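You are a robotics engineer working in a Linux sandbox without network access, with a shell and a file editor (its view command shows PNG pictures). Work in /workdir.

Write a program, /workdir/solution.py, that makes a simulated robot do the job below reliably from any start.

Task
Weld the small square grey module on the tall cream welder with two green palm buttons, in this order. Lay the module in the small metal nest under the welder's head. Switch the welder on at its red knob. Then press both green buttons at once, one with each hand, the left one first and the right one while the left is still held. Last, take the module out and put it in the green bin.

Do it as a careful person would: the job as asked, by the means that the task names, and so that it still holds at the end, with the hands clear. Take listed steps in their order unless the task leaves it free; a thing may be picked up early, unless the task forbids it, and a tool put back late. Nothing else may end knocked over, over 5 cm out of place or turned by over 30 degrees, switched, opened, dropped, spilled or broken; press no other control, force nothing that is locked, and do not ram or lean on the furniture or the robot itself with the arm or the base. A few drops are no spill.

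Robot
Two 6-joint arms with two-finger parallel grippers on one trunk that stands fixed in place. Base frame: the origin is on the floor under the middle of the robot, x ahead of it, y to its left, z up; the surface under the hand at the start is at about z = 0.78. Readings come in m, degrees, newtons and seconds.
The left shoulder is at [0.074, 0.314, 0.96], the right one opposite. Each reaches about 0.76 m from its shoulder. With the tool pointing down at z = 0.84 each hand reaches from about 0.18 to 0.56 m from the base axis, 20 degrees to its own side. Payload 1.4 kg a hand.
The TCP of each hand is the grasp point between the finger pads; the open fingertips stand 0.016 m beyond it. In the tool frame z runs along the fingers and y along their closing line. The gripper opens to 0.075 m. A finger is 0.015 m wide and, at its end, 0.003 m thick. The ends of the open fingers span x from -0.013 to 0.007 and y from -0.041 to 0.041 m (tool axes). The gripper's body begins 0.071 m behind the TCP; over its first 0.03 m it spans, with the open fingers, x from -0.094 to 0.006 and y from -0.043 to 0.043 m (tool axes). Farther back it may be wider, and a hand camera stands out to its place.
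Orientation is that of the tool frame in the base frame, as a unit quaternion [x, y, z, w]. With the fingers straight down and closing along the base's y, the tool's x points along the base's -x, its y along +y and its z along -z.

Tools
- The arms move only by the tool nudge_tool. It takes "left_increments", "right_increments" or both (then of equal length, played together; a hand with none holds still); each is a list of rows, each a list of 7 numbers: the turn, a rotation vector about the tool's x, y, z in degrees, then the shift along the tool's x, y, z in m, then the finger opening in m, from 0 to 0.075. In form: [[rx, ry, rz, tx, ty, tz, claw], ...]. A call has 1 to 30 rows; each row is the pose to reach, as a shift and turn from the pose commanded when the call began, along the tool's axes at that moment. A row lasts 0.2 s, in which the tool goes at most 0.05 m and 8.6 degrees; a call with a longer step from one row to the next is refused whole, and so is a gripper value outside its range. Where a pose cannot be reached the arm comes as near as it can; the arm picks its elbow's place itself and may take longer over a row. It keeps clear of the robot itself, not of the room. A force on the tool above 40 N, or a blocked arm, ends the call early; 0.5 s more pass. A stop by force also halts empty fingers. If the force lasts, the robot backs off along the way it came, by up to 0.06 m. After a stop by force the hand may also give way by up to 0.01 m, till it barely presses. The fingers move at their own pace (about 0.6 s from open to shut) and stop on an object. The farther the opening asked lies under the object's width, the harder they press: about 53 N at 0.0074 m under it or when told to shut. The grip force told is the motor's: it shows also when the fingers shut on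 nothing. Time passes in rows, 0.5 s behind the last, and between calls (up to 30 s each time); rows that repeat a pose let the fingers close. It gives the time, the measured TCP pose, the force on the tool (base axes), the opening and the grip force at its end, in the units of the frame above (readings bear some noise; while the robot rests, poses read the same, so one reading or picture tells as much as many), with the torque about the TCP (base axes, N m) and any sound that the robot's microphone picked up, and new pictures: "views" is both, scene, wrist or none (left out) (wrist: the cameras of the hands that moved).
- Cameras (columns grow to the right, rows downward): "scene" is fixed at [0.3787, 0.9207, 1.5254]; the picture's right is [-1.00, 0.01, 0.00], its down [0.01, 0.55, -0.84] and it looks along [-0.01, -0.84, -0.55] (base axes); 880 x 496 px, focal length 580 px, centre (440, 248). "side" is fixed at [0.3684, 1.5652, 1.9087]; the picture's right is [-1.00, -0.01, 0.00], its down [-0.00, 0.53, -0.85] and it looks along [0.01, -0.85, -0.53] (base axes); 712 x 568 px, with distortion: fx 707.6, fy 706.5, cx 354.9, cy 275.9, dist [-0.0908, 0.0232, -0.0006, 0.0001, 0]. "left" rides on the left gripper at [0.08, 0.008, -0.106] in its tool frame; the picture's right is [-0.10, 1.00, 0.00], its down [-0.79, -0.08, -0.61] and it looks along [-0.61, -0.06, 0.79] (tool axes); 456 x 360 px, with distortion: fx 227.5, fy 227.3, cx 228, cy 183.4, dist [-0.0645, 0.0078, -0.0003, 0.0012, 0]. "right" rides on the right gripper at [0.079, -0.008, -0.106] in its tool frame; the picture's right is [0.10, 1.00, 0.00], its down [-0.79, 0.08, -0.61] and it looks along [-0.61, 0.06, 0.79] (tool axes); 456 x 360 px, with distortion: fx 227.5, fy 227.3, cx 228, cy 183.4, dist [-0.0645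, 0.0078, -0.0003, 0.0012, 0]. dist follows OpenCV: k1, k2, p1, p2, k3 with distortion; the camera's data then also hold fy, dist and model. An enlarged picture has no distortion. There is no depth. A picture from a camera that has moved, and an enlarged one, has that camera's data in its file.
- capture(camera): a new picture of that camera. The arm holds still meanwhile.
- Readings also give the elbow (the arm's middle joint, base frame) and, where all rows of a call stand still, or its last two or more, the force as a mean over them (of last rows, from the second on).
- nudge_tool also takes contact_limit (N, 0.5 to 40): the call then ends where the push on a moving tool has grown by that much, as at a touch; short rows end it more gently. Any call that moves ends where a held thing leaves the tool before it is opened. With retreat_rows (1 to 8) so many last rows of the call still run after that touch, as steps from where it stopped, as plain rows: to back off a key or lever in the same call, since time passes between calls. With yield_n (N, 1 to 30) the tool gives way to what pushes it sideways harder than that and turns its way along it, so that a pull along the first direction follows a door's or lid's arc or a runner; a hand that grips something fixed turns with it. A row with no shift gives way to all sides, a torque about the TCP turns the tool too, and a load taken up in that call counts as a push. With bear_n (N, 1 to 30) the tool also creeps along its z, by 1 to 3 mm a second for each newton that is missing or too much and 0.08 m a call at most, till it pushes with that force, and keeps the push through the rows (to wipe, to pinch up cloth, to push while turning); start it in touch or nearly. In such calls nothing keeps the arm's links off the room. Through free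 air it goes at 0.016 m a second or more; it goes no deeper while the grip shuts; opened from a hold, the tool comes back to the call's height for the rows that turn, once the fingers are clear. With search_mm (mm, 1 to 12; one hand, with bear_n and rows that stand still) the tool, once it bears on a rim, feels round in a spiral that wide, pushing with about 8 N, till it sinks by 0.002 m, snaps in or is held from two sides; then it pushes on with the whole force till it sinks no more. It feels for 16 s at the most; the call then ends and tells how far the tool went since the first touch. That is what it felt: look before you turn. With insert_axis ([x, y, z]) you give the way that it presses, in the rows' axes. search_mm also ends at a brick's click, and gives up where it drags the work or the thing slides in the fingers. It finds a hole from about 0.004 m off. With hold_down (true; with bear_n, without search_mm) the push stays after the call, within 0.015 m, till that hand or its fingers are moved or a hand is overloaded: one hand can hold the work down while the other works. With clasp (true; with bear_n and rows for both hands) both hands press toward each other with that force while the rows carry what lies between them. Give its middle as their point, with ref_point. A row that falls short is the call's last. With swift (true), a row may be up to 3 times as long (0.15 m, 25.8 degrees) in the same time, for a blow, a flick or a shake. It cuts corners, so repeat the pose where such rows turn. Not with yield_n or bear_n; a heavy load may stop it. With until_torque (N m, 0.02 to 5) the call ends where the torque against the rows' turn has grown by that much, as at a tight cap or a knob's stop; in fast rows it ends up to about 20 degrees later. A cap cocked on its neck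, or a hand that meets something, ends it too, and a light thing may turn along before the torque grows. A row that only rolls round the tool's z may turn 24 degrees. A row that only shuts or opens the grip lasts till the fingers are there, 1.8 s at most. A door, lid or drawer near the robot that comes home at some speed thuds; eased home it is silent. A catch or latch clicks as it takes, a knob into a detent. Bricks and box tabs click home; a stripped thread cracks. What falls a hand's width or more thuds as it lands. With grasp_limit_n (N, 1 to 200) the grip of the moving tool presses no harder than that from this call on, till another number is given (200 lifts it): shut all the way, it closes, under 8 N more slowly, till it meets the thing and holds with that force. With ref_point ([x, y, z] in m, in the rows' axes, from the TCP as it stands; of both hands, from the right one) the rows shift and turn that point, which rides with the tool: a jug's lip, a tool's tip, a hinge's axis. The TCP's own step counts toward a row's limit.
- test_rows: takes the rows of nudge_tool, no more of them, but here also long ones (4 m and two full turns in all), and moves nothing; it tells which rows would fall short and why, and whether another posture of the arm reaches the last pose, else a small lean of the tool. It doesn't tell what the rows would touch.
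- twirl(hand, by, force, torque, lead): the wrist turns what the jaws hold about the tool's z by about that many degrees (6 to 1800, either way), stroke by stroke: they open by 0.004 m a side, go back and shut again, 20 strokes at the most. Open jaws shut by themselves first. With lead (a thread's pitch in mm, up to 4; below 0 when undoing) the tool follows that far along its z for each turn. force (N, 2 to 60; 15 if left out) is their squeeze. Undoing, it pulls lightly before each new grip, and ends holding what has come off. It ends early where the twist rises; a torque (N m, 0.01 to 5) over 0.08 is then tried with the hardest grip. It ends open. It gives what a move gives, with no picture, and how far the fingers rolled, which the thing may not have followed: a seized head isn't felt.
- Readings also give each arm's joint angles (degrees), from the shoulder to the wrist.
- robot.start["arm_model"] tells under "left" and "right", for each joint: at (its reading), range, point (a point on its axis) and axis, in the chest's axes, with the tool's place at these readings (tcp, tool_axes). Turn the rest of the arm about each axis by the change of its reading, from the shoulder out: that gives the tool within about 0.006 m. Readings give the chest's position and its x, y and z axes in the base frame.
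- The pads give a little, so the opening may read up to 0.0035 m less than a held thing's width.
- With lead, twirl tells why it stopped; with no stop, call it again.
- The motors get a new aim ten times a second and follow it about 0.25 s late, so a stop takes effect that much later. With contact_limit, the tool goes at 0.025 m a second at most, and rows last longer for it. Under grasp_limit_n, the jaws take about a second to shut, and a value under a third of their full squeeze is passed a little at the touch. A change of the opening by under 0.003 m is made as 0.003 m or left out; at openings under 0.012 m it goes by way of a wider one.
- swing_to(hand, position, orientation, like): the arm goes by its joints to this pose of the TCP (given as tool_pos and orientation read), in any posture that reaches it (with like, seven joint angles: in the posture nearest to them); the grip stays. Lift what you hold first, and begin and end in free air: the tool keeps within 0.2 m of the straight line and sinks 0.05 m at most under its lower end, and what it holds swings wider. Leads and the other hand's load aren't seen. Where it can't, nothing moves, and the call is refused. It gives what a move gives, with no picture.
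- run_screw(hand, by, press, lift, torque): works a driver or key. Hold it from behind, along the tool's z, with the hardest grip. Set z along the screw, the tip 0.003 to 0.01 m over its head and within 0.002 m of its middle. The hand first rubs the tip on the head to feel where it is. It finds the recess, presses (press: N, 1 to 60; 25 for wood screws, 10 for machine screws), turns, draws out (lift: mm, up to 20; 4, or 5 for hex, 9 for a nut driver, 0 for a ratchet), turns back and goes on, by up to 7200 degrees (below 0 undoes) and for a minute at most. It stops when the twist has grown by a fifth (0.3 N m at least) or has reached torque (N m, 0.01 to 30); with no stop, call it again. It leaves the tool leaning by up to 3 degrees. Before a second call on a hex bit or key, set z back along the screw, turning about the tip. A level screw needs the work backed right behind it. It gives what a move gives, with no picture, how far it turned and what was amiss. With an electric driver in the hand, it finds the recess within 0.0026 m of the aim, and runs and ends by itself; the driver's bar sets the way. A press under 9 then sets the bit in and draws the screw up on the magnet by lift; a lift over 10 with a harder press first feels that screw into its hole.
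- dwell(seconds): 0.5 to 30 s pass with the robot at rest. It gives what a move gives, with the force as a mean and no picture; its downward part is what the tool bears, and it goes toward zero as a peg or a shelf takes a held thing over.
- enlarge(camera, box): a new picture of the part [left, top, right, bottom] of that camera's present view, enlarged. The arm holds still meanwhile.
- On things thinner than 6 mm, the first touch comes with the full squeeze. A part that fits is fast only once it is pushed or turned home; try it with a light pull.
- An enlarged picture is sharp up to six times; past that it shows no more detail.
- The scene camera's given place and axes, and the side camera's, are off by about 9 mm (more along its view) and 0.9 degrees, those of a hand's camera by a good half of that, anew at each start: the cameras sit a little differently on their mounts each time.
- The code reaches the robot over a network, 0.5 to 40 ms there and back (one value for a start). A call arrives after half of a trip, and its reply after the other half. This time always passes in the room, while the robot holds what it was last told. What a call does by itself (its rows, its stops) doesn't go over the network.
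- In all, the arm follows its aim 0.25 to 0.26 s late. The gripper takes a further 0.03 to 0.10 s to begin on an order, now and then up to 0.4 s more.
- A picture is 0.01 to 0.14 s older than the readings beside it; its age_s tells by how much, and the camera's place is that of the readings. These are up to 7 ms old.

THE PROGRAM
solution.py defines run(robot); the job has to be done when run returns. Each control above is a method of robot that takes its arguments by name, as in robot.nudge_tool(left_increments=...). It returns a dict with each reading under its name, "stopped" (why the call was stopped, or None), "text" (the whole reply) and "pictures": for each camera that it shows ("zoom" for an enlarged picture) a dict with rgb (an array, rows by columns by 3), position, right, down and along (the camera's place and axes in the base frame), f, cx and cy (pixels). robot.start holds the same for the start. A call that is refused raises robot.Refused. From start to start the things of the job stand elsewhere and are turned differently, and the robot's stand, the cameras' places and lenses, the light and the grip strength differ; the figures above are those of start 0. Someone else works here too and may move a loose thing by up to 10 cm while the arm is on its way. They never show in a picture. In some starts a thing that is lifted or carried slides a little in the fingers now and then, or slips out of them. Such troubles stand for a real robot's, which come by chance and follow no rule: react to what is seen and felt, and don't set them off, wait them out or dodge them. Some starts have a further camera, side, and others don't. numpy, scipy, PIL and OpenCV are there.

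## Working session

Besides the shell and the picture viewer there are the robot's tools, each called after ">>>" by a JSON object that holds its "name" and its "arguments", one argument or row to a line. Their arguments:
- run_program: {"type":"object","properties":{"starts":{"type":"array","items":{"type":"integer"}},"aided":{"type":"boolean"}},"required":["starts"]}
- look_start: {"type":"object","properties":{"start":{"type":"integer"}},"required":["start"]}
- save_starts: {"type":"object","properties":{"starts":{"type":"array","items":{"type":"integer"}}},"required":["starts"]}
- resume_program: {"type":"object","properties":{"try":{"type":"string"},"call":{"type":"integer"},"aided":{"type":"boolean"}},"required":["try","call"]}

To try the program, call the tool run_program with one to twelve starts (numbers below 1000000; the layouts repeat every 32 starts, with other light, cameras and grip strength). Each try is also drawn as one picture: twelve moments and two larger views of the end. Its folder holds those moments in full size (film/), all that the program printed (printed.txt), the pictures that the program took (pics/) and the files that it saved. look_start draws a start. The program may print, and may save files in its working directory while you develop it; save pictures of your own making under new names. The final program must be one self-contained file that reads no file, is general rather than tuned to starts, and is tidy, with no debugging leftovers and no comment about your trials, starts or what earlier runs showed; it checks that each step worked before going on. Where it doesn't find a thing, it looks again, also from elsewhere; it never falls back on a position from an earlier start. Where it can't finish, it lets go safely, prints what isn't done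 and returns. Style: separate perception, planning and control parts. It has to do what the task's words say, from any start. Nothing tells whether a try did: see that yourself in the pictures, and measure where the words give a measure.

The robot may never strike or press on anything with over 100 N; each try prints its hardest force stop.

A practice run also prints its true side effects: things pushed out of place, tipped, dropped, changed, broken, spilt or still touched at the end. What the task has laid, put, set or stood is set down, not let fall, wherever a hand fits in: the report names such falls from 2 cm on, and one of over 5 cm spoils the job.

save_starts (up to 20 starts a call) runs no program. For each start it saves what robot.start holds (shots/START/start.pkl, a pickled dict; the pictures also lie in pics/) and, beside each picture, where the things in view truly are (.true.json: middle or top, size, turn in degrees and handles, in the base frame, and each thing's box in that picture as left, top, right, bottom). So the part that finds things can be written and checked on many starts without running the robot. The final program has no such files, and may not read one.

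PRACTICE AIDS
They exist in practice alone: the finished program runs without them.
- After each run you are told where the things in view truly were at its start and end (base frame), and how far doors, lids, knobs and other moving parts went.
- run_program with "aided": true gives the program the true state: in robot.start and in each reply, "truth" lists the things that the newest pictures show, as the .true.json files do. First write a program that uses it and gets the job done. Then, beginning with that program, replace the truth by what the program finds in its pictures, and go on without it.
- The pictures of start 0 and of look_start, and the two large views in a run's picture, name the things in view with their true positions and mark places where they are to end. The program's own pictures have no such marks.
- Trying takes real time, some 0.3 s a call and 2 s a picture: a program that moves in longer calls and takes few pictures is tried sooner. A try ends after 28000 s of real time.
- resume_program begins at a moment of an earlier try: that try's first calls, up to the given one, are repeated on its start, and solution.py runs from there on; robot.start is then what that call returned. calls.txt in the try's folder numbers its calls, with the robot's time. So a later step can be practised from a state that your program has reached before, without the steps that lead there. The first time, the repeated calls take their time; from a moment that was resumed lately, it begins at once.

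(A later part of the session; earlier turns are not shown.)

```bash
cd /workdir && cat src/a_geom.py src/g_hand.py src/h_look.py
```

```text
import contextlib
import functools
import itertools
from dataclasses import dataclass

import cv2
import numpy as np
from scipy.ndimage import map_coordinates, maximum_filter
from scipy.spatial import ConvexHull
from scipy.spatial.transform import Rotation


# ---------------------------------------------------------------- geometry

def rot(vector):
    """Rotation matrix of a rotation vector in radians."""
    return cv2.Rodrigues(np.asarray(vector, float))[0]


def normed(vector):
    return vector / np.linalg.norm(vector)


def rotvec(matrix):
    return Rotation.from_matrix(matrix).as_rotvec()


def frame(position=(0, 0, 0), rotation=np.eye(3)):
    pose = np.eye(4)
    pose[:3, :3], pose[:3, 3] = rotation, position
    return pose


def upright(position, yaw):
    """A frame with z up, turned by yaw degrees."""
    return frame(position, rot([0, 0, np.radians(yaw)]))


def tool_frame(position, yaw, tilt, roll=0.0):
    """A tool pose whose fingers lean by tilt degrees from straight down towards the heading yaw."""
    return frame(position, Rotation.from_euler("ZYZ", [yaw, 180 - tilt, roll], degrees=True).as_matrix())


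def twist(six):
    """The pose made of a shift and a rotation vector."""
    return frame(six[:3], rot(six[3:]))


def untwist(pose):
    return np.r_[pose[:3, 3], rotvec(pose[:3, :3])]


def inverse(pose):
    return frame(-pose[:3, :3].T @ pose[:3, 3], pose[:3, :3].T)


def apply(pose, points):
    return np.asarray(points) @ pose[:3, :3].T + pose[:3, 3]


def shifted(pose, shift):
    return frame(pose[:3, 3] + shift, pose[:3, :3])


def gap_between(first, second):
    """How far apart two poses are: (metres, degrees)."""
    step = untwist(inverse(first) @ second)
    return np.linalg.norm(step[:3]), np.degrees(np.linalg.norm(step[3:]))


def in_steps(corners, metres, degrees):
    """The poses after the first on straight lines through corners, at most so far apart."""
    poses = []
    for first, second in zip(corners, corners[1:]):
        count = max(1, int(np.ceil(max(np.divide(gap_between(first, second), (metres, degrees))))))
        step = untwist(inverse(first) @ second)
        poses += [first @ twist(step * (k + 1) / count) for k in range(count)]
    return poses


def yaw_of(pose):
    return np.degrees(np.arctan2(-pose[0, 1], pose[1, 1]))


def wrap(angle, period=360.0):
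    return (angle + period / 2) % period - period / 2


def box(xs, ys, zs):
    return np.array(list(itertools.product(xs, ys, zs)), float)


def lathe(centre, profile, axis=2, sides=24):
    """Corners of a solid of revolution; profile lists (radius, height along the axis)."""
    angle = np.arange(sides) * 2 * np.pi / sides
    rings = [np.c_[r * np.cos(angle), r * np.sin(angle), np.full(sides, h)] for r, h in profile]
    return np.roll(np.vstack(rings), axis - 2, axis=1) + centre


def slab(half_x, half_y, radius, zs):
    """Corners of a box with rounded upright edges."""
    angle = np.radians([0, 30, 60, 90])
    arc = np.c_[half_x - radius + radius * np.cos(angle), half_y - radius + radius * np.sin(angle)]
    return np.array([[sx * x, sy * y, z] for sx in (1, -1) for sy in (1, -1) for x, y in arc for z in zs])


def planes_of(corners):
    return np.unique(ConvexHull(corners).equations.round(9), axis=0)


# ---------------------------------------------------------------- control: one hand

JOINT_LAG = np.radians([0.2, 0.56, 0.4, 0.32, 0.25, 0.25])
JOINT_AT_GOAL = np.radians(0.1)
JOINT_STIFFNESS = np.array([80.0, 80.0, 80.0, 10.0, 10.0, 10.0])
ROW_METRES, ROW_DEGREES, MOST_ROWS = 0.045, 8.0, 30
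LOAD_SAG, FEEL_STAGE, FEEL_LAG = 0.004, 0.028, 0.013
HELD_WIDTHS = (0.046, 0.055)
FAST, SLOW, CREEP = (0.03, 6.0), (0.01, 3.0), (0.003, 1.0)


class Trouble(Exception):
    """A step that didn't work out; the text says how."""


class Hand:
    """One arm with its gripper and camera. All poses given and returned are true ones, not readings."""

    def __init__(self, robot, side):
        self.robot, self.side = robot, side
        self.outward = 1 if side == "left" else -1
        start = robot.start
        chest = frame(start["chest position"], np.transpose(start["chest axes"]))
        self.arm = Kinematics(start["arm_model"][side], chest)
        self.calibration = Calibration()
        self.note(start)
        self.aim, self.opening = self.read, WIDE_OPEN
        self.mount = inverse(self.read) @ View(start["pictures"][side]).pose
        self.grip = None

    def note(self, reply):
        self.read = frame(reply[f"{self.side}_tool_pos"],
                          Rotation.from_quat(reply[f"{self.side}_orientation"]).as_matrix())
        self.width = reply[f"{self.side}_grip_width"]
        self.heard = " ".join(line for line in reply.get("text", "").splitlines() if line.startswith("heard:"))

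    @property
    def pose(self):
        return self.calibration.true(self.read)

    def holds(self):
        return HELD_WIDTHS[0] < self.width < HELD_WIDTHS[1]

    def carrying(self):
        return self.grip is not None and self.holds()

    def wait(self, seconds):
        """Let time pass; tells what was heard."""
        self.note(self.robot.dwell(seconds=seconds))
        return self.heard

    def look(self, points=None):
        """A picture from the hand's camera, with the given points enlarged if there are any."""
        self.wait(0.5)
        views, camera = [View(self.robot.capture(camera=self.side)["pictures"][self.side])], self.pose @ self.mount
        if points is not None:
            pixels = views[0].project(apply(inverse(camera), points))
            corners = np.clip([pixels.min(axis=0) - 10, pixels.max(axis=0) + 10], 0, views[0].size - 1).astype(int)
            if np.all(corners[1] - corners[0] > 20):
                reply = self.robot.enlarge(camera=self.side, box=corners.ravel().tolist())
                views.append(View(reply["pictures"]["zoom"]))
        sight = Sight(views, camera, blockers_of(gripper_solids(self.width), inverse(self.mount), 0.0015))
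        if self.grip is None:
            return sight
        return sight.without([module_solid(FACE_UP)], self.pose @ inverse(self.grip), 0.005)

    def led(self, reads, leads):
        """The commands that run ahead of these readings by these joint angles."""
        ahead = (self.arm.forward(self.arm.solve(reads)[0])[2] @ np.array(leads)[..., None])[..., 0]
        return [frame(read[:3, 3] + step[:3], rot(step[3:]) @ read[:3, :3]) for read, step in zip(reads, ahead)]

    def aims_for(self, poses):
        """Commands that lead each joint by as much as its friction holds it back, and where each last turned round."""
        reads = [self.calibration.read(pose) for pose in poses]
        aim, passed, *path = self.arm.solve([self.aim, self.read, *reads])[0]
        leads, turned = [np.clip(aim - passed, -3 * JOINT_LAG, 3 * JOINT_LAG)], passed
        for angles in path:
            moves = np.abs(angles - passed) > JOINT_AT_GOAL
            leads.append(np.where(moves, np.sign(angles - passed) * JOINT_LAG, leads[-1]))
            turned = np.where(leads[-1] * leads[-2] < 0, passed, turned)
            passed = np.where(moves, angles, passed)
        return self.led(reads, leads[1:]), leads[-1], turned

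    def anchor(self, lead, turned):
        """Commands count from the last one, so after a free move take that to lie nearer to where friction puts it."""
        (aim, now), miss = self.arm.solve([self.aim, self.read])
        if miss.max() < 0.001:
            dragged = np.sign(lead) * (now - turned) > JOINT_AT_GOAL
            likely = np.where(dragged, lead, np.clip(aim - now, -JOINT_LAG, JOINT_LAG))
            self.aim = self.led([self.read], [(likely + aim - now) / 2])[0]

    def rows(self, aims):
        steps = [untwist(inverse(self.aim) @ aim) for aim in aims]
        return [[*np.degrees(step[3:]).tolist(), *step[:3].tolist(), self.opening] for step in steps]

    def follow(self, reply, aims):
        """Keep track of the command; a stop sets it to the measured pose."""
        self.note(reply)
        self.aim = self.read if reply["stopped"] else aims[-1]

    def play(self, aims, **options):
        """Send the aims; returns why the robot stopped early, or None."""
        aims = in_steps([self.aim, *aims], ROW_METRES, ROW_DEGREES)
        for first in range(0, len(aims), MOST_ROWS):
            batch = aims[first:first + MOST_ROWS]
            reply = self.robot.nudge_tool(**{f"{self.side}_increments": self.rows(batch)}, **options)
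            self.follow(reply, batch)
            if self.grip is not None and self.opening == 0 and not self.holds():
                raise Trouble("the module slipped out of the fingers")
            if reply["stopped"]:
                return reply["stopped"]
        return None

    def move(self, corners, pace=FAST):
        """Go through free air along straight lines, easing into the end."""
        path = [self.pose, *in_steps([self.pose, *corners], *pace)]
        aims, lead, turned = self.aims_for(path[1:-1] + in_steps(path[-2:], *SLOW))
        if self.play(aims) or gap_between(self.pose, corners[-1])[0] > (0.03 if pace == FAST else 0.016):
            raise Trouble(f"the {self.side} hand was held up on its way")
        self.anchor(lead, turned)

    def reach(self, corners, metres=0.002):
        """Move slowly, then correct the command till the readings say that the hand is at the last corner."""
        self.move(corners, SLOW)
        for _ in range(4):
            if np.any(np.greater(gap_between(self.pose, corners[-1]), (metres, 1.2))):
                self.correct(corners[-1])
        if gap_between(self.pose, corners[-1])[0] > metres + 0.006:
            raise Trouble(f"the {self.side} hand was held up on its way")

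    def correct(self, pose):
        """Move the command by what the hand misses, and take up most of the play of joints that have to turn round."""
        read = self.calibration.read(pose)
        aim, now, goal = self.arm.solve([self.aim, self.read, read])[0]
        way = np.sign(goal - now) * (np.abs(goal - now) > JOINT_AT_GOAL)
        kick = way * np.clip(0.5 * JOINT_LAG - way * (aim - now), 0, 1.5 * JOINT_LAG)
        self.play(in_steps([self.aim, *self.led([read @ inverse(self.read) @ self.aim], [kick])], 0.005, 1.5))

    def feel(self, pose):
        """Creep towards pose, in stages so short that the soft arm can't push hard; tells how far short it stays."""
        way = normed(pose[:3, 3] - self.pose[:3, 3])
        for stage in in_steps([self.pose, pose], FEEL_STAGE, 10):
            stopped = self.play(self.aims_for(in_steps([self.pose, stage], *CREEP))[0])
            if stopped or (stage[:3, 3] - self.pose[:3, 3]) @ way > FEEL_LAG:
                break
        return (pose[:3, 3] - self.pose[:3, 3]) @ way

    def relax(self):
        """Stop pushing on what the hand touches."""
        aim, now = self.arm.solve([self.aim, self.read])[0]
        self.play(self.led([self.read], [np.clip(aim - now, -0.3 * JOINT_LAG, 0.3 * JOINT_LAG)]))

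    def roll(self, degrees):
        """Turn the wrist about the fingers' axis, and on by as much as the readings say that it fell short."""
        start, left = self.read, degrees
        for _ in range(3):
            if abs(left) >= 3:
                self.play(in_steps([self.aim, self.aim @ upright((0, 0, 0), left)], ROW_METRES, 5.0))
                left = degrees - yaw_of(inverse(start) @ self.read)

    def push_down(self, pose, newtons):
        """Push that much harder on what lies at pose, leading each joint by its give so that the tip doesn't slide."""
        lifts = self.arm.forward(self.arm.solve([self.read])[0])[2][0, 2]
        aim = self.led([self.aim], [-newtons * lifts / JOINT_STIFFNESS])[0]
        aside = pose[:2, 3] - self.pose[:2, 3]
        return self.play(in_steps([self.aim, shifted(aim, [*0.5 * aside, 0])], *CREEP))

    def set_opening(self, opening, **options):
        self.opening = float(opening)
        self.play([self.aim] * 3, **options)

    def carry(self, grip):
        """Note that the module is now held with this grip, or with None that it isn't; its weight lowers the arm."""
        sag = LOAD_SAG * ((grip is not None) - (self.grip is not None))
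        self.aim, self.grip = shifted(self.aim, [0, 0, -sag]), grip


# ---------------------------------------------------------------- control: going to look

NEAR, FAR = 0.11, 0.22
LOOKOUTS = ((-0.07, 0.2), (-0.17, 0.03), (-0.07, 0.42), (-0.02, -0.36), (-0.13, -0.15))


def go(scene, hand, goal):
    """Take a hand to goal by a free way."""
    corners = scene.route(hand, goal)
    if corners is None:
        raise Trouble(f"the {hand.side} hand has no free way")
    hand.move(corners)


def rest(scene, hands):
    """Draw hands back from the work."""
    for hand in hands:
        goal = tool_frame([0.3, 0.4 * hand.outward, TABLE_Z + 0.22], 0, 15)
        if gap_between(hand.pose, goal)[0] > 0.04:
            go(scene, hand, goal)


def make_room(scene, hand):
    rest(scene, [other for other in scene.hands.values() if other is not hand])


def visit(scene, hand, poses):
    """Go in turn to each of the poses that the hand has a free way to."""
    for pose in poses:
        make_room(scene, hand)
        corners = scene.route(hand, pose)
        if corners is not None:
            hand.move(corners)
            yield pose


def calibrate_camera(scene, hand):
    """Find how the camera sits on the hand from where it sees the fingers against the table."""
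    places = ((0.3, 0), (0.36, 25), (0.22, -10))
    poses = [scene.welder @ tool_frame([-0.22, hand.outward * y, 0.13], hand.outward * yaw, 10) for y, yaw in places]
    for _ in visit(scene, hand, poses):
        sight = hand.look(apply(hand.pose, box((-0.03, 0.015), (-0.06, 0.06), (0.0, 0.016))))
        fit = fit_near(finger_parts(hand.width), Sight(sight.views, sight.camera), hand.pose,
                       np.repeat([0.006, 0.008], 3), pivot=hand.mount, search=5)
        if fit.support > GOOD_FIT:
            hand.mount = inverse(fit.pose) @ sight.camera
            return
    print(f"The {hand.side} fingers weren't made out; going by the camera's given place.")


def fit_welder(scene, hand, sight, search):
    """The welder's fit or None. The calibration is trusted unless the fit is much better without it."""
    if scene.module is not None and hand.grip is None:
        sight = sight.without([module_solid(scene.stance)], scene.module, 0.006)
    parts = welder_parts(scene.knob, from_low=scene.local(sight.camera)[2, 3] < 0.08)
    doubt, pivot = hand.calibration.doubt(hand.pose), scene.local(hand.pose)
    fit = fit_near(parts, sight, scene.welder, doubt, pivot, search)
    if fit.support < 0.62:
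        loose = fit_near(parts, sight, scene.welder, 3 * doubt, pivot, max(search, 6))
        if loose.count >= 55 and loose.support > max(0.65, fit.support + 0.15):
            return loose
    return fit if fit.support > GOOD_FIT and fit.merit() > 12 else None


def register(scene, hand, sight, search=2.5):
    """Correct a hand's calibration, and the sight, by where the welder shows; tells whether it did show."""
    fit = fit_welder(scene, hand, sight, search)
    if fit is not None:
        hand.calibration.add(hand.read, scene.welder @ inverse(fit.pose) @ hand.pose)
        sight.camera = hand.pose @ hand.mount
    return fit is not None


def face_welder(scene, hand):
    """Bring a hand before the welder and tie its readings to it; the first hand also settles where the welder is."""
    places = ((-0.2, 0.1, 0.2, -20, 38), (-0.23, 0.0, 0.17, 0, 42), (-0.24, 0.2, 0.22, -35, 35))
    poses = [scene.welder @ tool_frame([x, hand.outward * y, z], hand.outward * yaw, tilt)
             for x, y, z, yaw, tilt in places]
    for _ in visit(scene, hand, poses):
        sight = hand.look()
        fit = fit_welder(scene, hand, sight, 12)
        if fit is None:
            continue
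        if not any(other.calibration.samples for other in scene.hands.values()):
            turn = yaw_of(fit.pose) if abs(yaw_of(fit.pose)) > 10 else 0.0
            scene.welder = upright([*fit.pose[:2, 3], TABLE_Z + NEST_HEIGHT], turn)
        hand.calibration.add(hand.read, scene.welder @ inverse(fit.pose) @ hand.pose)
        register(scene, hand, hand.look(apply(scene.welder, box((-0.07, 0.04), (-0.135, 0.135), (-0.01, 0.01)))))
        return True
    return False


def find_welder(robot, hands):
    """The scene round the welder, with both hands tied to it."""
    for hand in hands.values():
        hand.move([shifted(hand.pose, [-0.03, 0, 0.08])])
    pictures = robot.start["pictures"]
    fixed = [name for name in pictures if name not in hands]
    for attempt in range(3):
        sights = [Sight([View(pictures[name])], View(pictures[name]).pose) for name in fixed]
        sights += [hand.look() for hand in hands.values() if attempt]
        doubts = [1.5] * len(fixed) + [6.0] * len(hands)
        for welder in spot_welder(sights, doubts)[max(0, attempt - 1):][:1]:
            scene = Scene(hands, welder)
            for hand in hands.values():
                hand.calibration = Calibration()
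            for hand in hands.values():
                calibrate_camera(scene, hand)
                if not face_welder(scene, hand):
                    break
            else:
                return scene
            rest(scene, hands.values())
        pictures = {name: robot.capture(camera=name)["pictures"][name] for name in fixed}
    raise Trouble("the welder wasn't found")


def fit_module(scene, sight, guesses, turns, search=0.0):
    """The module's pose near one of the guesses, trying it turned by each of turns; None if it doesn't show there.

    Once it has fallen it may lie on any side, and its stance is noted too.
    """
    sight = sight.without(scene.solids(), np.eye(4), -0.002)
    starts = [[guess @ upright((0, 0, 0), turn) for turn in turns] for guess in guesses]
    for fit_stances in (fit_face_up, fit_overturned)[:1 + scene.ever_fallen]:
        fits = [pair for poses in starts for pair in fit_stances(sight, poses, search)]
        for fit, stance in sorted(fits, key=lambda pair: -pair[0].merit()):
            if scene.could_lie(fit.pose, stance):
                scene.stance = stance
                return fit.pose
    return None


def survey(scene, hand):
    """Look at the table from where the hand is, and note what shows of its edge, bin, module and clutter.

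    Returns the places where the bin may be, if it is still unknown and didn't show well enough.
    """
    sight = hand.look()
    register(scene, hand, sight)
    table = sight.without([box(*sides) for sides in welder_boxes()], scene.welder, 0.004)
    glimpses = spot_bin(table, scene.welder) if scene.bin is None else []
    for place in glimpses:
        if scene.bin is None:
            scene.bin = fit_bin(table, upright(place, 0), np.arange(0, 180, 7.5))
    if scene.module is None:
        spots = [upright(place, 0) for height in (0, BASE_HEIGHT, NEST_HEIGHT)
                 for place in spot_module(sight, scene.welder, height, scene.ever_fallen)]
        guesses = [scene.laid(spot) for spot in spots if gap_between(spot, scene.laid(spot))[0] < 0.006]
        found = fit_module(scene, sight, guesses, range(0, 180, 30))
        scene.module = None if found is None else scene.laid(found)
    if scene.bin is not None:
        table = table.without([slab(*BIN_HALF, 0.01, (0, BIN_TOP))], scene.bin, 0.012)
    if scene.module is not None:
        table = table.without([module_solid(scene.stance)], scene.module, 0.012)
    scene.note_table(*map_table(table, scene.welder))
    return glimpses if scene.bin is None else []


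def survey_at(scene, place, attempt):
    """Survey a place with the nearer hand, from another side at each attempt."""
    hand = scene.nearer_hand(place)
    for _ in visit(scene, hand, scene.viewpoints(hand, place, FAR)[attempt:attempt + 1]):
        return survey(scene, hand)
    return []


def search(scene, first=()):
    """Look round till the module, the bin and the table's edge are known, beginning at the places first."""
    places = [*first, *(apply(scene.welder, [x, y, -NEST_HEIGHT]) for x, y in LOOKOUTS)]
    for attempt, place in itertools.product(range(3), places):
        for glimpse in survey_at(scene, place, attempt)[:1]:
            survey_at(scene, glimpse, attempt)
        missing = [name for name in ("module", "bin", "edge") if getattr(scene, name) is None]
        if not missing:
            return
    raise Trouble(f"the {' and the '.join(missing)} couldn't be found")


def measure_module(scene, hand):
    """Note exactly where the module lies, as seen from where the hand is; tells whether it showed."""
    sight = hand.look(apply(scene.module, box((-0.045, 0.045), (-0.045, 0.045), module_box(scene.stance)[2])))
    tied = register(scene, hand, sight)
    found = fit_module(scene, sight, [scene.module], (0, 90), search=3)
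    if found is None:
        return False
    scene.module = scene.laid(found)
    if not (tied and scene.on_welder(found)):
        hand.calibration.add(hand.read, shifted(hand.pose, scene.module[:3, 3] - found[:3, 3]))
    return True


def find_bin_again(scene, hand):
    """Note where the bin stands now, as seen from where the hand is or else from farther back."""
    for back in (0, 0.05, 0.05):
        if back:
            go(scene, hand, shifted(hand.pose, [-back, 0, back]))
        found = fit_bin(hand.look(), scene.bin, np.arange(-15, 16, 7.5) if not back else np.arange(0, 180, 7.5))
        if found is not None:
            scene.bin = found
            return
    raise Trouble("the bin isn't where it was")


def inspect_bin(scene):
    """Improve on where the bin is taken to be, by a look with the nearer hand."""
    hand = scene.nearer_hand(scene.bin[:3, 3])
    for _ in visit(scene, hand, scene.viewpoints(hand, scene.bin[:3, 3], FAR)[:1]):
        found = fit_bin(hand.look(), scene.bin, np.arange(-15, 16, 7.5))
        scene.bin = scene.bin if found is None else found


def search_anew(scene):
    """Forget where the loose things are and find them again, beginning where they were."""
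    places = [pose[:3, 3] for pose in (scene.module, scene.bin) if pose is not None]
    scene.module = scene.bin = None
    search(scene, places)


def inspect_module(scene, hand=None):
    """Check from close by that the module is where it should be, and search for it if it isn't."""
    for _ in range(2):
        hand = hand or scene.nearer_hand(scene.module[:3, 3])
        for _ in visit(scene, hand, scene.viewpoints(hand, scene.module[:3, 3], NEAR)[:2]):
            if measure_module(scene, hand):
                return
        search_anew(scene)
        hand = None
```

>>> {"name": "run_program", "arguments": {
  "starts": [150,151,152,153,154,155,156,157,158,159,160,161]
}}

```text
start 150: the program ran to its end; ended at 300 s after 195 calls; force stops 0; side effects: none; picture: runs/041_start150/film.png
truly, at the start (base frame, m): switch module middle [0.627, 0.333, 0.79], turned 94.0 degrees; ultrasonic welder nest top [0.64, 0.05, 0.825], turned -90.0 degrees; ultrasonic welder power switch middle [0.589, 0.05, 1.07], turned to -0.0 degrees (shut 0.0, open 90.0); ultrasonic welder left palm button middle [0.59, 0.165, 0.822], slid to -0.0 (shut 0.0, open 0.004); ultrasonic welder right palm button middle [0.59, -0.065, 0.822], slid to -0.0 (shut 0.0, open 0.004); parts bin middle [0.594, -0.251, 0.81], turned -73.0 degrees; insulating tape middle [0.54, 0.452, 0.789], turned 0.0 degrees; ultrasonic welder tool middle [0.64, 0.05, 0.91], slid to -0.0 (shut 0.0, open 0.012); cross screwdriver middle [0.6, -0.68, 0.795], turned 15.0 degrees; ultrasonic welder ram middle [0.64, 0.05, 1.008], slid to -0.0 (shut 0.0, open 0.06)
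truly, at the end (base frame, m): switch module middle [0.589, -0.233, 0.794], turned 123.0 degrees; ultrasonic welder nest top [0.64, 0.05, 0.825], turned -90.0 degrees; ultrasonic welder power switch middle [0.589, 0.05, 1.07], turned to 90.0 degrees (shut 0.0, open 90.0); ultrasonic welder left palm button middle [0.59, 0.165, 0.822], slid to -0.0 (shut 0.0, open 0.004); ultrasonic welder right palm button middle [0.59, -0.065, 0.822], slid to -0.0 (shut 0.0, open 0.004); parts bin middle [0.594, -0.251, 0.81], turned -73.0 degrees; insulating tape middle [0.54, 0.452, 0.789], turned 0.0 degrees
truly, parts that move: ultrasonic welder power switch turns from 0 (shut) to 90 (open) degrees: -0 at the start, -0 to 90 on the way, 90 at the end; ultrasonic welder left palm button slides from 0 (shut) to 4 (open) mm: -0 at the start, -0 to 3.7 on the way, -0 at the end; ultrasonic welder right palm button slides from 0 (shut) to 4 (open) mm: -0 at the start, -0 to 4 on the way, -0 at the end; ultrasonic welder tool slides from 0 (shut) to 12 (open) mm: -0 at the start, -0 to -0 on the way, -0 at the end; ultrasonic welder ram slides from 0 (shut) to 60 (open) mm: -0 at the start, -0 to -0 on the way, -0 at the end
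Done: lay the module in the nest.
Done: switch the welder on.
Done: press both green buttons.
Done: put the module in the green bin.

start 151: the program ran to its end; ended at 282 s after 176 calls; force stops 0; side effects: none; picture: runs/041_start151/film.png
truly, at the start (base frame, m): switch module middle [0.486, 0.348, 0.79], turned 179.0 degrees; ultrasonic welder nest top [0.64, 0.25, 0.825], turned -90.0 degrees; ultrasonic welder power switch middle [0.589, 0.25, 1.07], turned to -0.0 degrees (shut 0.0, open 90.0); ultrasonic welder left palm button middle [0.59, 0.365, 0.822], slid to -0.0 (shut 0.0, open 0.004); ultrasonic welder right palm button middle [0.59, 0.135, 0.822], slid to -0.0 (shut 0.0, open 0.004); parts bin middle [0.556, -0.278, 0.81], turned 28.0 degrees; insulating tape middle [0.54, 0.439, 0.789], turned 0.0 degrees; ultrasonic welder tool middle [0.64, 0.25, 0.91], slid to -0.0 (shut 0.0, open 0.012); ultrasonic welder ram middle [0.64, 0.25, 1.008], slid to -0.0 (shut 0.0, open 0.06); cross screwdriver middle [0.6, -0.48, 0.795], turned 15.0 degrees; screw station power switch middle [0.597, -0.535, 0.825], turned to -0.0 degrees (shut 0.0, open 90.0)
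truly, at the end (base frame, m): switch module middle [0.579, -0.267, 0.794], turned 133.0 degrees; ultrasonic welder nest top [0.64, 0.25, 0.825], turned -90.0 degrees; ultrasonic welder power switch middle [0.589, 0.25, 1.07], turned to 90.0 degrees (shut 0.0, open 90.0); ultrasonic welder left palm button middle [0.59, 0.365, 0.822], slid to -0.0 (shut 0.0, open 0.004); ultrasonic welder right palm button middle [0.59, 0.135, 0.822], slid to -0.0 (shut 0.0, open 0.004); parts bin middle [0.556, -0.278, 0.81], turned 28.0 degrees; insulating tape middle [0.54, 0.439, 0.789], turned 0.0 degrees; ultrasonic welder ram middle [0.64, 0.25, 1.008], slid to -0.0 (shut 0.0, open 0.06); cross screwdriver middle [0.6, -0.48, 0.795], turned 15.0 degrees; screw station power switch middle [0.597, -0.535, 0.825], turned to -0.0 degrees (shut 0.0, open 90.0); ultrasonic welder tool middle [0.64, 0.25, 0.91], slid to -0.0 (shut 0.0, open 0.012)
truly, parts that move: ultrasonic welder power switch turns from 0 (shut) to 90 (open) degrees: -0 at the start, -0 to 90 on the way, 90 at the end; ultrasonic welder left palm button slides from 0 (shut) to 4 (open) mm: -0 at the start, -0 to 4 on the way, -0 at the end; ultrasonic welder right palm button slides from 0 (shut) to 4 (open) mm: -0 at the start, -0 to 4 on the way, -0 at the end; ultrasonic welder tool slides from 0 (shut) to 12 (open) mm: -0 at the start, -0 to -0 on the way, -0 at the end; ultrasonic welder ram slides from 0 (shut) to 60 (open) mm: -0 at the start, -0 to -0 on the way, -0 at the end; screw station power switch turns from 0 (shut) to 90 (open) degrees: -0 at the start, -0 to -0 on the way, -0 at the end
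Done: lay the module in the nest.
Done: switch the welder on.
Done: press both green buttons.
Done: put the module in the green bin.

start 152: the program ran to its end; ended at 311 s after 194 calls; force stops 0; side effects: none; picture: runs/041_start152/film.png
truly, at the start (base frame, m): switch module middle [0.563, 0.25, 0.79], turned -71.0 degrees; ultrasonic welder nest top [0.64, 0.05, 0.825], turned -90.0 degrees; ultrasonic welder power switch middle [0.589, 0.05, 1.07], turned to -0.0 degrees (shut 0.0, open 90.0); ultrasonic welder left palm button middle [0.59, 0.165, 0.822], slid to -0.0 (shut 0.0, open 0.004); ultrasonic welder right palm button middle [0.59, -0.065, 0.822], slid to -0.0 (shut 0.0, open 0.004); parts bin middle [0.643, -0.219, 0.81], turned 25.0 degrees; insulating tape middle [0.54, 0.459, 0.789], turned 0.0 degrees; ultrasonic welder tool middle [0.64, 0.05, 0.91], slid to -0.0 (shut 0.0, open 0.012); ultrasonic welder ram middle [0.64, 0.05, 1.008], slid to -0.0 (shut 0.0, open 0.06); cross screwdriver middle [0.6, -0.68, 0.795], turned 15.0 degrees
truly, at the end (base frame, m): switch module middle [0.6, -0.24, 0.794], turned 25.0 degrees; ultrasonic welder nest top [0.64, 0.05, 0.825], turned -90.0 degrees; ultrasonic welder power switch middle [0.589, 0.05, 1.07], turned to 90.0 degrees (shut 0.0, open 90.0); ultrasonic welder left palm button middle [0.59, 0.165, 0.822], slid to -0.0 (shut 0.0, open 0.004); ultrasonic welder right palm button middle [0.59, -0.065, 0.822], slid to -0.0 (shut 0.0, open 0.004); parts bin middle [0.643, -0.219, 0.81], turned 25.0 degrees; insulating tape middle [0.54, 0.459, 0.789], turned 0.0 degrees
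truly, parts that move: ultrasonic welder power switch turns from 0 (shut) to 90 (open) degrees: -0 at the start, -0 to 90 on the way, 90 at the end; ultrasonic welder left palm button slides from 0 (shut) to 4 (open) mm: -0 at the start, -0 to 4 on the way, -0 at the end; ultrasonic welder right palm button slides from 0 (shut) to 4 (open) mm: -0 at the start, -0 to 4 on the way, -0 at the end; ultrasonic welder tool slides from 0 (shut) to 12 (open) mm: -0 at the start, -0 to -0 on the way, -0 at the end; ultrasonic welder ram slides from 0 (shut) to 60 (open) mm: -0 at the start, -0 to -0 on the way, -0 at the end
Done: lay the module in the nest.
Done: switch the welder on.
Done: press both green buttons.
Done: put the module in the green bin.

start 153: the program ran to its end; ended at 493 s after 300 calls; force stops 0; side effects: welded bin was pushed out of place; picture: runs/041_start153/film.png
truly, at the start (base frame, m): switch module middle [0.519, 0.292, 0.79], turned 123.0 degrees; ultrasonic welder nest top [0.64, 0.0, 0.825], turned -90.0 degrees; ultrasonic welder power switch middle [0.589, 0.0, 1.07], turned to -0.0 degrees (shut 0.0, open 90.0); ultrasonic welder left palm button middle [0.59, 0.115, 0.822], slid to -0.0 (shut 0.0, open 0.004); ultrasonic welder right palm button middle [0.59, -0.115, 0.822], slid to -0.0 (shut 0.0, open 0.004); parts bin middle [0.597, -0.281, 0.81], turned -146.0 degrees; insulating tape middle [0.605, 0.36, 0.789], turned 0.0 degrees; ultrasonic welder tool middle [0.64, 0.0, 0.91], slid to -0.0 (shut 0.0, open 0.012); ultrasonic welder ram middle [0.64, 0.0, 1.008], slid to -0.0 (shut 0.0, open 0.06)
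truly, at the end (base frame, m): switch module middle [0.511, -0.035, 0.794], turned 106.0 degrees; ultrasonic welder nest top [0.64, 0.0, 0.825], turned -90.0 degrees; ultrasonic welder power switch middle [0.589, 0.0, 1.07], turned to 90.0 degrees (shut 0.0, open 90.0); ultrasonic welder left palm button middle [0.59, 0.115, 0.822], slid to -0.0 (shut 0.0, open 0.004); ultrasonic welder right palm button middle [0.59, -0.115, 0.822], slid to -0.0 (shut 0.0, open 0.004); parts bin middle [0.481, -0.083, 0.81], turned 92.0 degrees; insulating tape middle [0.605, 0.36, 0.789], turned 0.0 degrees
truly, parts that move: ultrasonic welder power switch turns from 0 (shut) to 90 (open) degrees: -0 at the start, -0 to 90 on the way, 90 at the end; ultrasonic welder left palm button slides from 0 (shut) to 4 (open) mm: -0 at the start, -0 to 3.5 on the way, -0 at the end; ultrasonic welder right palm button slides from 0 (shut) to 4 (open) mm: -0 at the start, -0 to 4 on the way, -0 at the end; ultrasonic welder tool slides from 0 (shut) to 12 (open) mm: -0 at the start, -0 to -0 on the way, -0 at the end; ultrasonic welder ram slides from 0 (shut) to 60 (open) mm: -0 at the start, -0 to -0 on the way, -0 at the end
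Trying again: the module isn't where it was.
Trying again: the right hand was held up on its way.
Done: lay the module in the nest.
Done: switch the welder on.
Done: press both green buttons.
Trying again: the right hand was held up on its way.
Trying again: something is in the way under the module.
Done: put the module in the green bin.

start 154: the program ran to its end; ended at 315 s after 212 calls; force stops 0; side effects: none; picture: runs/041_start154/film.png
truly, at the start (base frame, m): switch module middle [0.533, 0.321, 0.79], turned 74.0 degrees; ultrasonic welder nest top [0.59, 0.05, 0.825], turned -90.0 degrees; ultrasonic welder power switch middle [0.539, 0.05, 1.07], turned to -0.0 degrees (shut 0.0, open 90.0); ultrasonic welder left palm button middle [0.54, 0.165, 0.822], slid to -0.0 (shut 0.0, open 0.004); ultrasonic welder right palm button middle [0.54, -0.065, 0.822], slid to -0.0 (shut 0.0, open 0.004); parts bin middle [0.577, -0.37, 0.81], turned -159.0 degrees; insulating tape middle [0.576, 0.41, 0.789], turned 0.0 degrees; ultrasonic welder tool middle [0.59, 0.05, 0.91], slid to -0.0 (shut 0.0, open 0.012); ultrasonic welder ram middle [0.59, 0.05, 1.008], slid to -0.0 (shut 0.0, open 0.06); cross screwdriver middle [0.55, -0.68, 0.795], turned 15.0 degrees
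truly, at the end (base frame, m): switch module middle [0.581, -0.384, 0.794], turned -42.0 degrees; ultrasonic welder nest top [0.59, 0.05, 0.825], turned -90.0 degrees; ultrasonic welder power switch middle [0.539, 0.05, 1.07], turned to 89.8 degrees (shut 0.0, open 90.0); ultrasonic welder left palm button middle [0.54, 0.165, 0.822], slid to -0.0 (shut 0.0, open 0.004); ultrasonic welder right palm button middle [0.54, -0.065, 0.822], slid to -0.0 (shut 0.0, open 0.004); parts bin middle [0.577, -0.37, 0.81], turned -159.0 degrees; insulating tape middle [0.576, 0.41, 0.789], turned 0.0 degrees; cross screwdriver middle [0.55, -0.68, 0.795], turned 15.0 degrees
truly, parts that move: ultrasonic welder power switch turns from 0 (shut) to 90 (open) degrees: -0 at the start, -0 to 90 on the way, 89.8 at the end; ultrasonic welder left palm button slides from 0 (shut) to 4 (open) mm: -0 at the start, -0 to 4 on the way, -0 at the end; ultrasonic welder right palm button slides from 0 (shut) to 4 (open) mm: -0 at the start, -0 to 2.6 on the way, -0 at the end; ultrasonic welder tool slides from 0 (shut) to 12 (open) mm: -0 at the start, -0 to 6.8 on the way, -0 at the end; ultrasonic welder ram slides from 0 (shut) to 60 (open) mm: -0 at the start, -0 to 60 on the way, -0 at the end; screw station power switch turns from 0 (shut) to 90 (open) degrees: -0 at the start, -0 to -0 on the way, -0 at the end
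Done: lay the module in the nest.
Done: switch the welder on.
Done: press both green buttons.
Trying again: the module isn't where it was.
Done: put the module in the green bin.

start 155: the program ran to its end; ended at 273 s after 181 calls; force stops 0; side effects: none; picture: runs/041_start155/film.png
truly, at the start (base frame, m): switch module middle [0.526, 0.054, 0.79], turned -6.0 degrees; ultrasonic welder nest top [0.69, 0.0, 0.825], turned -90.0 degrees; ultrasonic welder power switch middle [0.639, 0.0, 1.07], turned to -0.0 degrees (shut 0.0, open 90.0); ultrasonic welder left palm button middle [0.64, 0.115, 0.822], slid to -0.0 (shut 0.0, open 0.004); ultrasonic welder right palm button middle [0.64, -0.115, 0.822], slid to -0.0 (shut 0.0, open 0.004); parts bin middle [0.613, -0.473, 0.81], turned 98.0 degrees; insulating tape middle [0.59, 0.242, 0.789], turned 0.0 degrees; ultrasonic welder tool middle [0.69, 0.0, 0.91], slid to -0.0 (shut 0.0, open 0.012); ultrasonic welder ram middle [0.69, 0.0, 1.008], slid to -0.0 (shut 0.0, open 0.06)
truly, at the end (base frame, m): switch module middle [0.6, -0.46, 0.794], turned 6.0 degrees; ultrasonic welder nest top [0.69, 0.0, 0.825], turned -90.0 degrees; ultrasonic welder power switch middle [0.639, 0.0, 1.07], turned to 89.4 degrees (shut 0.0, open 90.0); ultrasonic welder left palm button middle [0.64, 0.115, 0.822], slid to -0.0 (shut 0.0, open 0.004); ultrasonic welder right palm button middle [0.64, -0.115, 0.822], slid to -0.0 (shut 0.0, open 0.004); parts bin middle [0.613, -0.473, 0.81], turned 98.0 degrees; insulating tape middle [0.59, 0.242, 0.789], turned 0.0 degrees
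truly, parts that move: ultrasonic welder power switch turns from 0 (shut) to 90 (open) degrees: -0 at the start, -0 to 90 on the way, 89.4 at the end; ultrasonic welder left palm button slides from 0 (shut) to 4 (open) mm: -0 at the start, -0 to 4 on the way, -0 at the end; ultrasonic welder right palm button slides from 0 (shut) to 4 (open) mm: -0 at the start, -0 to 4 on the way, -0 at the end; ultrasonic welder tool slides from 0 (shut) to 12 (open) mm: -0 at the start, -0 to 6.8 on the way, -0 at the end; ultrasonic welder ram slides from 0 (shut) to 60 (open) mm: -0 at the start, -0 to 60 on the way, -0 at the end; screw station power switch turns from 0 (shut) to 90 (open) degrees: -0 at the start, -0 to -0 on the way, -0 at the end
Done: lay the module in the nest.
Done: switch the welder on.
Done: press both green buttons.
Done: put the module in the green bin.

start 156: the program ran to its end; ended at 276 s after 174 calls; force stops 0; side effects: none; picture: runs/041_start156/film.png
truly, at the start (base frame, m): switch module middle [0.479, 0.106, 0.79], turned 39.0 degrees; ultrasonic welder nest top [0.64, 0.05, 0.825], turned -90.0 degrees; ultrasonic welder power switch middle [0.589, 0.05, 1.07], turned to -0.0 degrees (shut 0.0, open 90.0); ultrasonic welder left palm button middle [0.59, 0.165, 0.822], slid to -0.0 (shut 0.0, open 0.004); ultrasonic welder right palm button middle [0.59, -0.065, 0.822], slid to -0.0 (shut 0.0, open 0.004); parts bin middle [0.585, -0.473, 0.81], turned 28.0 degrees; insulating tape middle [0.54, 0.307, 0.789], turned 0.0 degrees; ultrasonic welder tool middle [0.64, 0.05, 0.91], slid to -0.0 (shut 0.0, open 0.012); ultrasonic welder ram middle [0.64, 0.05, 1.008], slid to -0.0 (shut 0.0, open 0.06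); cross screwdriver middle [0.6, -0.68, 0.795], turned 15.0 degrees
truly, at the end (base frame, m): switch module middle [0.591, -0.487, 0.794], turned -46.0 degrees; ultrasonic welder nest top [0.64, 0.05, 0.825], turned -90.0 degrees; ultrasonic welder power switch middle [0.589, 0.05, 1.07], turned to 90.0 degrees (shut 0.0, open 90.0); ultrasonic welder left palm button middle [0.59, 0.165, 0.822], slid to -0.0 (shut 0.0, open 0.004); ultrasonic welder right palm button middle [0.59, -0.065, 0.822], slid to -0.0 (shut 0.0, open 0.004); parts bin middle [0.585, -0.473, 0.81], turned 28.0 degrees; insulating tape middle [0.54, 0.307, 0.789], turned 0.0 degrees
truly, parts that move: ultrasonic welder power switch turns from 0 (shut) to 90 (open) degrees: -0 at the start, -0 to 90 on the way, 90 at the end; ultrasonic welder left palm button slides from 0 (shut) to 4 (open) mm: -0 at the start, -0 to 3.7 on the way, -0 at the end; ultrasonic welder right palm button slides from 0 (shut) to 4 (open) mm: -0 at the start, -0 to 4 on the way, -0 at the end; ultrasonic welder tool slides from 0 (shut) to 12 (open) mm: -0 at the start, -0 to 6.8 on the way, -0 at the end; ultrasonic welder ram slides from 0 (shut) to 60 (open) mm: -0 at the start, -0 to 60 on the way, -0 at the end; screw station power switch turns from 0 (shut) to 90 (open) degrees: -0 at the start, -0 to -0 on the way, -0 at the end
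Done: lay the module in the nest.
Done: switch the welder on.
Done: press both green buttons.
Done: put the module in the green bin.

start 157: the program ran to its end; ended at 294 s after 195 calls; force stops 0; side effects: none; picture: runs/041_start157/film.png
truly, at the start (base frame, m): switch module middle [0.638, 0.244, 0.79], turned -31.0 degrees; ultrasonic welder nest top [0.69, 0.05, 0.825], turned -90.0 degrees; ultrasonic welder power switch middle [0.639, 0.05, 1.07], turned to -0.0 degrees (shut 0.0, open 90.0); ultrasonic welder left palm button middle [0.64, 0.165, 0.822], slid to -0.0 (shut 0.0, open 0.004); ultrasonic welder right palm button middle [0.64, -0.065, 0.822], slid to -0.0 (shut 0.0, open 0.004); parts bin middle [0.655, -0.267, 0.81], turned -75.0 degrees; insulating tape middle [0.72, 0.41, 0.789], turned 0.0 degrees; ultrasonic welder tool middle [0.69, 0.05, 0.91], slid to -0.0 (shut 0.0, open 0.012); ultrasonic welder ram middle [0.69, 0.05, 1.008], slid to -0.0 (shut 0.0, open 0.06)
truly, at the end (base frame, m): switch module middle [0.666, -0.259, 0.794], turned 15.0 degrees; ultrasonic welder nest top [0.69, 0.05, 0.825], turned -90.0 degrees; ultrasonic welder power switch middle [0.639, 0.05, 1.07], turned to 90.0 degrees (shut 0.0, open 90.0); ultrasonic welder left palm button middle [0.64, 0.165, 0.822], slid to -0.0 (shut 0.0, open 0.004); ultrasonic welder right palm button middle [0.64, -0.065, 0.822], slid to -0.0 (shut 0.0, open 0.004); parts bin middle [0.655, -0.267, 0.81], turned -75.0 degrees
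truly, parts that move: ultrasonic welder power switch turns from 0 (shut) to 90 (open) degrees: -0 at the start, -0 to 90 on the way, 90 at the end; ultrasonic welder left palm button slides from 0 (shut) to 4 (open) mm: -0 at the start, -0 to 4 on the way, -0 at the end; ultrasonic welder right palm button slides from 0 (shut) to 4 (open) mm: -0 at the start, -0 to 3 on the way, -0 at the end; ultrasonic welder tool slides from 0 (shut) to 12 (open) mm: -0 at the start, -0 to -0 on the way, -0 at the end; ultrasonic welder ram slides from 0 (shut) to 60 (open) mm: -0 at the start, -0 to -0 on the way, -0 at the end
Done: lay the module in the nest.
Done: switch the welder on.
Done: press both green buttons.
Done: put the module in the green bin.

start 158: the program ran to its end; ended at 383 s after 247 calls; force stops 0; side effects: none; picture: runs/041_start158/film.png
truly, at the start (base frame, m): switch module middle [0.634, 0.369, 0.79], turned -82.0 degrees; ultrasonic welder nest top [0.69, 0.05, 0.825], turned -90.0 degrees; ultrasonic welder power switch middle [0.639, 0.05, 1.07], turned to -0.0 degrees (shut 0.0, open 90.0); ultrasonic welder left palm button middle [0.64, 0.165, 0.822], slid to -0.0 (shut 0.0, open 0.004); ultrasonic welder right palm button middle [0.64, -0.065, 0.822], slid to -0.0 (shut 0.0, open 0.004); parts bin middle [0.663, -0.263, 0.81], turned 143.0 degrees; insulating tape middle [0.752, 0.41, 0.789], turned 0.0 degrees; ultrasonic welder tool middle [0.69, 0.05, 0.91], slid to -0.0 (shut 0.0, open 0.012); ultrasonic welder ram middle [0.69, 0.05, 1.008], slid to -0.0 (shut 0.0, open 0.06)
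truly, at the end (base frame, m): switch module middle [0.676, -0.252, 0.794], turned -52.0 degrees; ultrasonic welder nest top [0.69, 0.05, 0.825], turned -90.0 degrees; ultrasonic welder power switch middle [0.639, 0.05, 1.07], turned to 89.9 degrees (shut 0.0, open 90.0); ultrasonic welder left palm button middle [0.64, 0.165, 0.822], slid to -0.0 (shut 0.0, open 0.004); ultrasonic welder right palm button middle [0.64, -0.065, 0.822], slid to -0.0 (shut 0.0, open 0.004); parts bin middle [0.663, -0.263, 0.81], turned 143.0 degrees
truly, parts that move: ultrasonic welder power switch turns from 0 (shut) to 90 (open) degrees: -0 at the start, -0 to 90 on the way, 89.9 at the end; ultrasonic welder left palm button slides from 0 (shut) to 4 (open) mm: -0 at the start, -0 to 4 on the way, -0 at the end; ultrasonic welder right palm button slides from 0 (shut) to 4 (open) mm: -0 at the start, -0 to 3.1 on the way, -0 at the end; ultrasonic welder tool slides from 0 (shut) to 12 (open) mm: -0 at the start, -0 to 6.8 on the way, -0 at the end; ultrasonic welder ram slides from 0 (shut) to 60 (open) mm: -0 at the start, -0 to 60 on the way, -0 at the end
Trying again: the module slipped out of the fingers.
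Trying again: the module slipped out of the fingers.
Done: lay the module in the nest.
Done: switch the welder on.
Done: press both green buttons.
Done: put the module in the green bin.

start 159: the program ran to its end; ended at 350 s after 222 calls; force stops 0; side effects: none; picture: runs/041_start159/film.png
truly, at the start (base frame, m): switch module middle [0.535, 0.379, 0.79], turned -112.0 degrees; ultrasonic welder nest top [0.59, 0.1, 0.825], turned -90.0 degrees; ultrasonic welder power switch middle [0.539, 0.1, 1.07], turned to -0.0 degrees (shut 0.0, open 90.0); ultrasonic welder left palm button middle [0.54, 0.215, 0.822], slid to -0.0 (shut 0.0, open 0.004); ultrasonic welder right palm button middle [0.54, -0.015, 0.822], slid to -0.0 (shut 0.0, open 0.004); parts bin middle [0.533, -0.238, 0.81], turned 179.0 degrees; insulating tape middle [0.596, 0.46, 0.789], turned 0.0 degrees; cross screwdriver middle [0.55, -0.63, 0.795], turned 15.0 degrees; ultrasonic welder tool middle [0.59, 0.1, 0.91], slid to -0.0 (shut 0.0, open 0.012)
truly, at the end (base frame, m): switch module middle [0.487, -0.238, 0.794], turned 180.0 degrees; ultrasonic welder nest top [0.59, 0.1, 0.825], turned -90.0 degrees; ultrasonic welder power switch middle [0.539, 0.1, 1.07], turned to 89.8 degrees (shut 0.0, open 90.0); ultrasonic welder left palm button middle [0.54, 0.215, 0.822], slid to -0.0 (shut 0.0, open 0.004); ultrasonic welder right palm button middle [0.54, -0.015, 0.822], slid to -0.0 (shut 0.0, open 0.004); parts bin middle [0.533, -0.238, 0.81], turned 179.0 degrees; insulating tape middle [0.596, 0.46, 0.789], turned 0.0 degrees; cross screwdriver middle [0.55, -0.63, 0.795], turned 15.0 degrees; screw station power switch middle [0.547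, -0.685, 0.825], turned to -0.0 degrees (shut 0.0, open 90.0); ultrasonic welder ram middle [0.59, 0.1, 1.008], slid to -0.0 (shut 0.0, open 0.06); ultrasonic welder tool middle [0.59, 0.1, 0.91], slid to -0.0 (shut 0.0, open 0.012)
truly, parts that move: ultrasonic welder power switch turns from 0 (shut) to 90 (open) degrees: -0 at the start, -0 to 90 on the way, 89.8 at the end; ultrasonic welder left palm button slides from 0 (shut) to 4 (open) mm: -0 at the start, -0 to 4 on the way, -0 at the end; ultrasonic welder right palm button slides from 0 (shut) to 4 (open) mm: -0 at the start, -0 to 4 on the way, -0 at the end; ultrasonic welder tool slides from 0 (shut) to 12 (open) mm: -0 at the start, -0 to -0 on the way, -0 at the end; ultrasonic welder ram slides from 0 (shut) to 60 (open) mm: -0 at the start, -0 to 13.6 on the way, -0 at the end; screw station power switch turns from 0 (shut) to 90 (open) degrees: -0 at the start, -0 to -0 on the way, -0 at the end
Done: lay the module in the nest.
Done: switch the welder on.
Done: press both green buttons.
Done: put the module in the green bin.

start 160: the program ran to its end; ended at 372 s after 238 calls; force stops 0; side effects: none; picture: runs/041_start160/film.png
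truly, at the start (base frame, m): switch module middle [0.547, 0.327, 0.79], turned -165.0 degrees; ultrasonic welder nest top [0.59, 0.1, 0.825], turned -90.0 degrees; ultrasonic welder power switch middle [0.539, 0.1, 1.07], turned to -0.0 degrees (shut 0.0, open 90.0); ultrasonic welder left palm button middle [0.54, 0.215, 0.822], slid to -0.0 (shut 0.0, open 0.004); ultrasonic welder right palm button middle [0.54, -0.015, 0.822], slid to -0.0 (shut 0.0, open 0.004); parts bin middle [0.509, -0.194, 0.81], turned 100.0 degrees; insulating tape middle [0.49, 0.506, 0.789], turned 0.0 degrees; cross screwdriver middle [0.55, -0.63, 0.795], turned 15.0 degrees; screw station power switch middle [0.547, -0.685, 0.825], turned to -0.0 degrees (shut 0.0, open 90.0); ultrasonic welder tool middle [0.59, 0.1, 0.91], slid to -0.0 (shut 0.0, open 0.012)
truly, at the end (base frame, m): switch module middle [0.506, -0.171, 0.794], turned -155.0 degrees; ultrasonic welder nest top [0.59, 0.1, 0.825], turned -90.0 degrees; ultrasonic welder power switch middle [0.539, 0.1, 1.07], turned to 90.0 degrees (shut 0.0, open 90.0); ultrasonic welder left palm button middle [0.54, 0.215, 0.822], slid to -0.0 (shut 0.0, open 0.004); ultrasonic welder right palm button middle [0.54, -0.015, 0.822], slid to -0.0 (shut 0.0, open 0.004); parts bin middle [0.509, -0.194, 0.81], turned 100.0 degrees; insulating tape middle [0.49, 0.506, 0.789], turned 0.0 degrees; cross screwdriver middle [0.55, -0.63, 0.795], turned 15.0 degrees; ultrasonic welder ram middle [0.59, 0.1, 1.008], slid to -0.0 (shut 0.0, open 0.06); ultrasonic welder tool middle [0.59, 0.1, 0.91], slid to -0.0 (shut 0.0, open 0.012); screw station power switch middle [0.547, -0.685, 0.825], turned to -0.0 degrees (shut 0.0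, open 90.0)
truly, parts that move: ultrasonic welder power switch turns from 0 (shut) to 90 (open) degrees: -0 at the start, -0 to 90 on the way, 90 at the end; ultrasonic welder left palm button slides from 0 (shut) to 4 (open) mm: -0 at the start, -0 to 4 on the way, -0 at the end; ultrasonic welder right palm button slides from 0 (shut) to 4 (open) mm: -0 at the start, -0 to 4 on the way, -0 at the end; screw station power switch turns from 0 (shut) to 90 (open) degrees: -0 at the start, -0 to -0 on the way, -0 at the end; ultrasonic welder tool slides from 0 (shut) to 12 (open) mm: -0 at the start, -0 to -0 on the way, -0 at the end; ultrasonic welder ram slides from 0 (shut) to 60 (open) mm: -0 at the start, -0 to -0 on the way, -0 at the end
Trying again: the module slipped out of the fingers.
Done: lay the module in the nest.
Done: switch the welder on.
Done: press both green buttons.
Trying again: the module slipped out of the fingers.
Done: put the module in the green bin.

start 161: the program ran to its end; ended at 278 s after 171 calls; force stops 0; side effects: none; picture: runs/041_start161/film.png
truly, at the start (base frame, m): switch module middle [0.587, 0.342, 0.79], turned -106.0 degrees; ultrasonic welder nest top [0.69, 0.05, 0.825], turned -90.0 degrees; ultrasonic welder power switch middle [0.639, 0.05, 1.07], turned to -0.0 degrees (shut 0.0, open 90.0); ultrasonic welder left palm button middle [0.64, 0.165, 0.822], slid to -0.0 (shut 0.0, open 0.004); ultrasonic welder right palm button middle [0.64, -0.065, 0.822], slid to -0.0 (shut 0.0, open 0.004); parts bin middle [0.644, -0.261, 0.81], turned 170.0 degrees; insulating tape middle [0.59, 0.475, 0.789], turned 0.0 degrees
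truly, at the end (base frame, m): switch module middle [0.6, -0.253, 0.794], turned -101.0 degrees; ultrasonic welder nest top [0.69, 0.05, 0.825], turned -90.0 degrees; ultrasonic welder power switch middle [0.639, 0.05, 1.07], turned to 90.0 degrees (shut 0.0, open 90.0); ultrasonic welder left palm button middle [0.64, 0.165, 0.822], slid to -0.0 (shut 0.0, open 0.004); ultrasonic welder right palm button middle [0.64, -0.065, 0.822], slid to -0.0 (shut 0.0, open 0.004); parts bin middle [0.644, -0.261, 0.81], turned 169.0 degrees; insulating tape middle [0.59, 0.475, 0.789], turned 0.0 degrees
truly, parts that move: ultrasonic welder power switch turns from 0 (shut) to 90 (open) degrees: -0 at the start, -0 to 90 on the way, 90 at the end; ultrasonic welder left palm button slides from 0 (shut) to 4 (open) mm: -0 at the start, -0 to 4 on the way, -0 at the end; ultrasonic welder right palm button slides from 0 (shut) to 4 (open) mm: -0 at the start, -0 to 4 on the way, -0 at the end; ultrasonic welder tool slides from 0 (shut) to 12 (open) mm: -0 at the start, -0 to -0 on the way, -0 at the end; ultrasonic welder ram slides from 0 (shut) to 60 (open) mm: -0 at the start, -0 to -0 on the way, -0 at the end
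Done: lay the module in the nest.
Done: switch the welder on.
Done: press both green buttons.
Done: put the module in the green bin.
```

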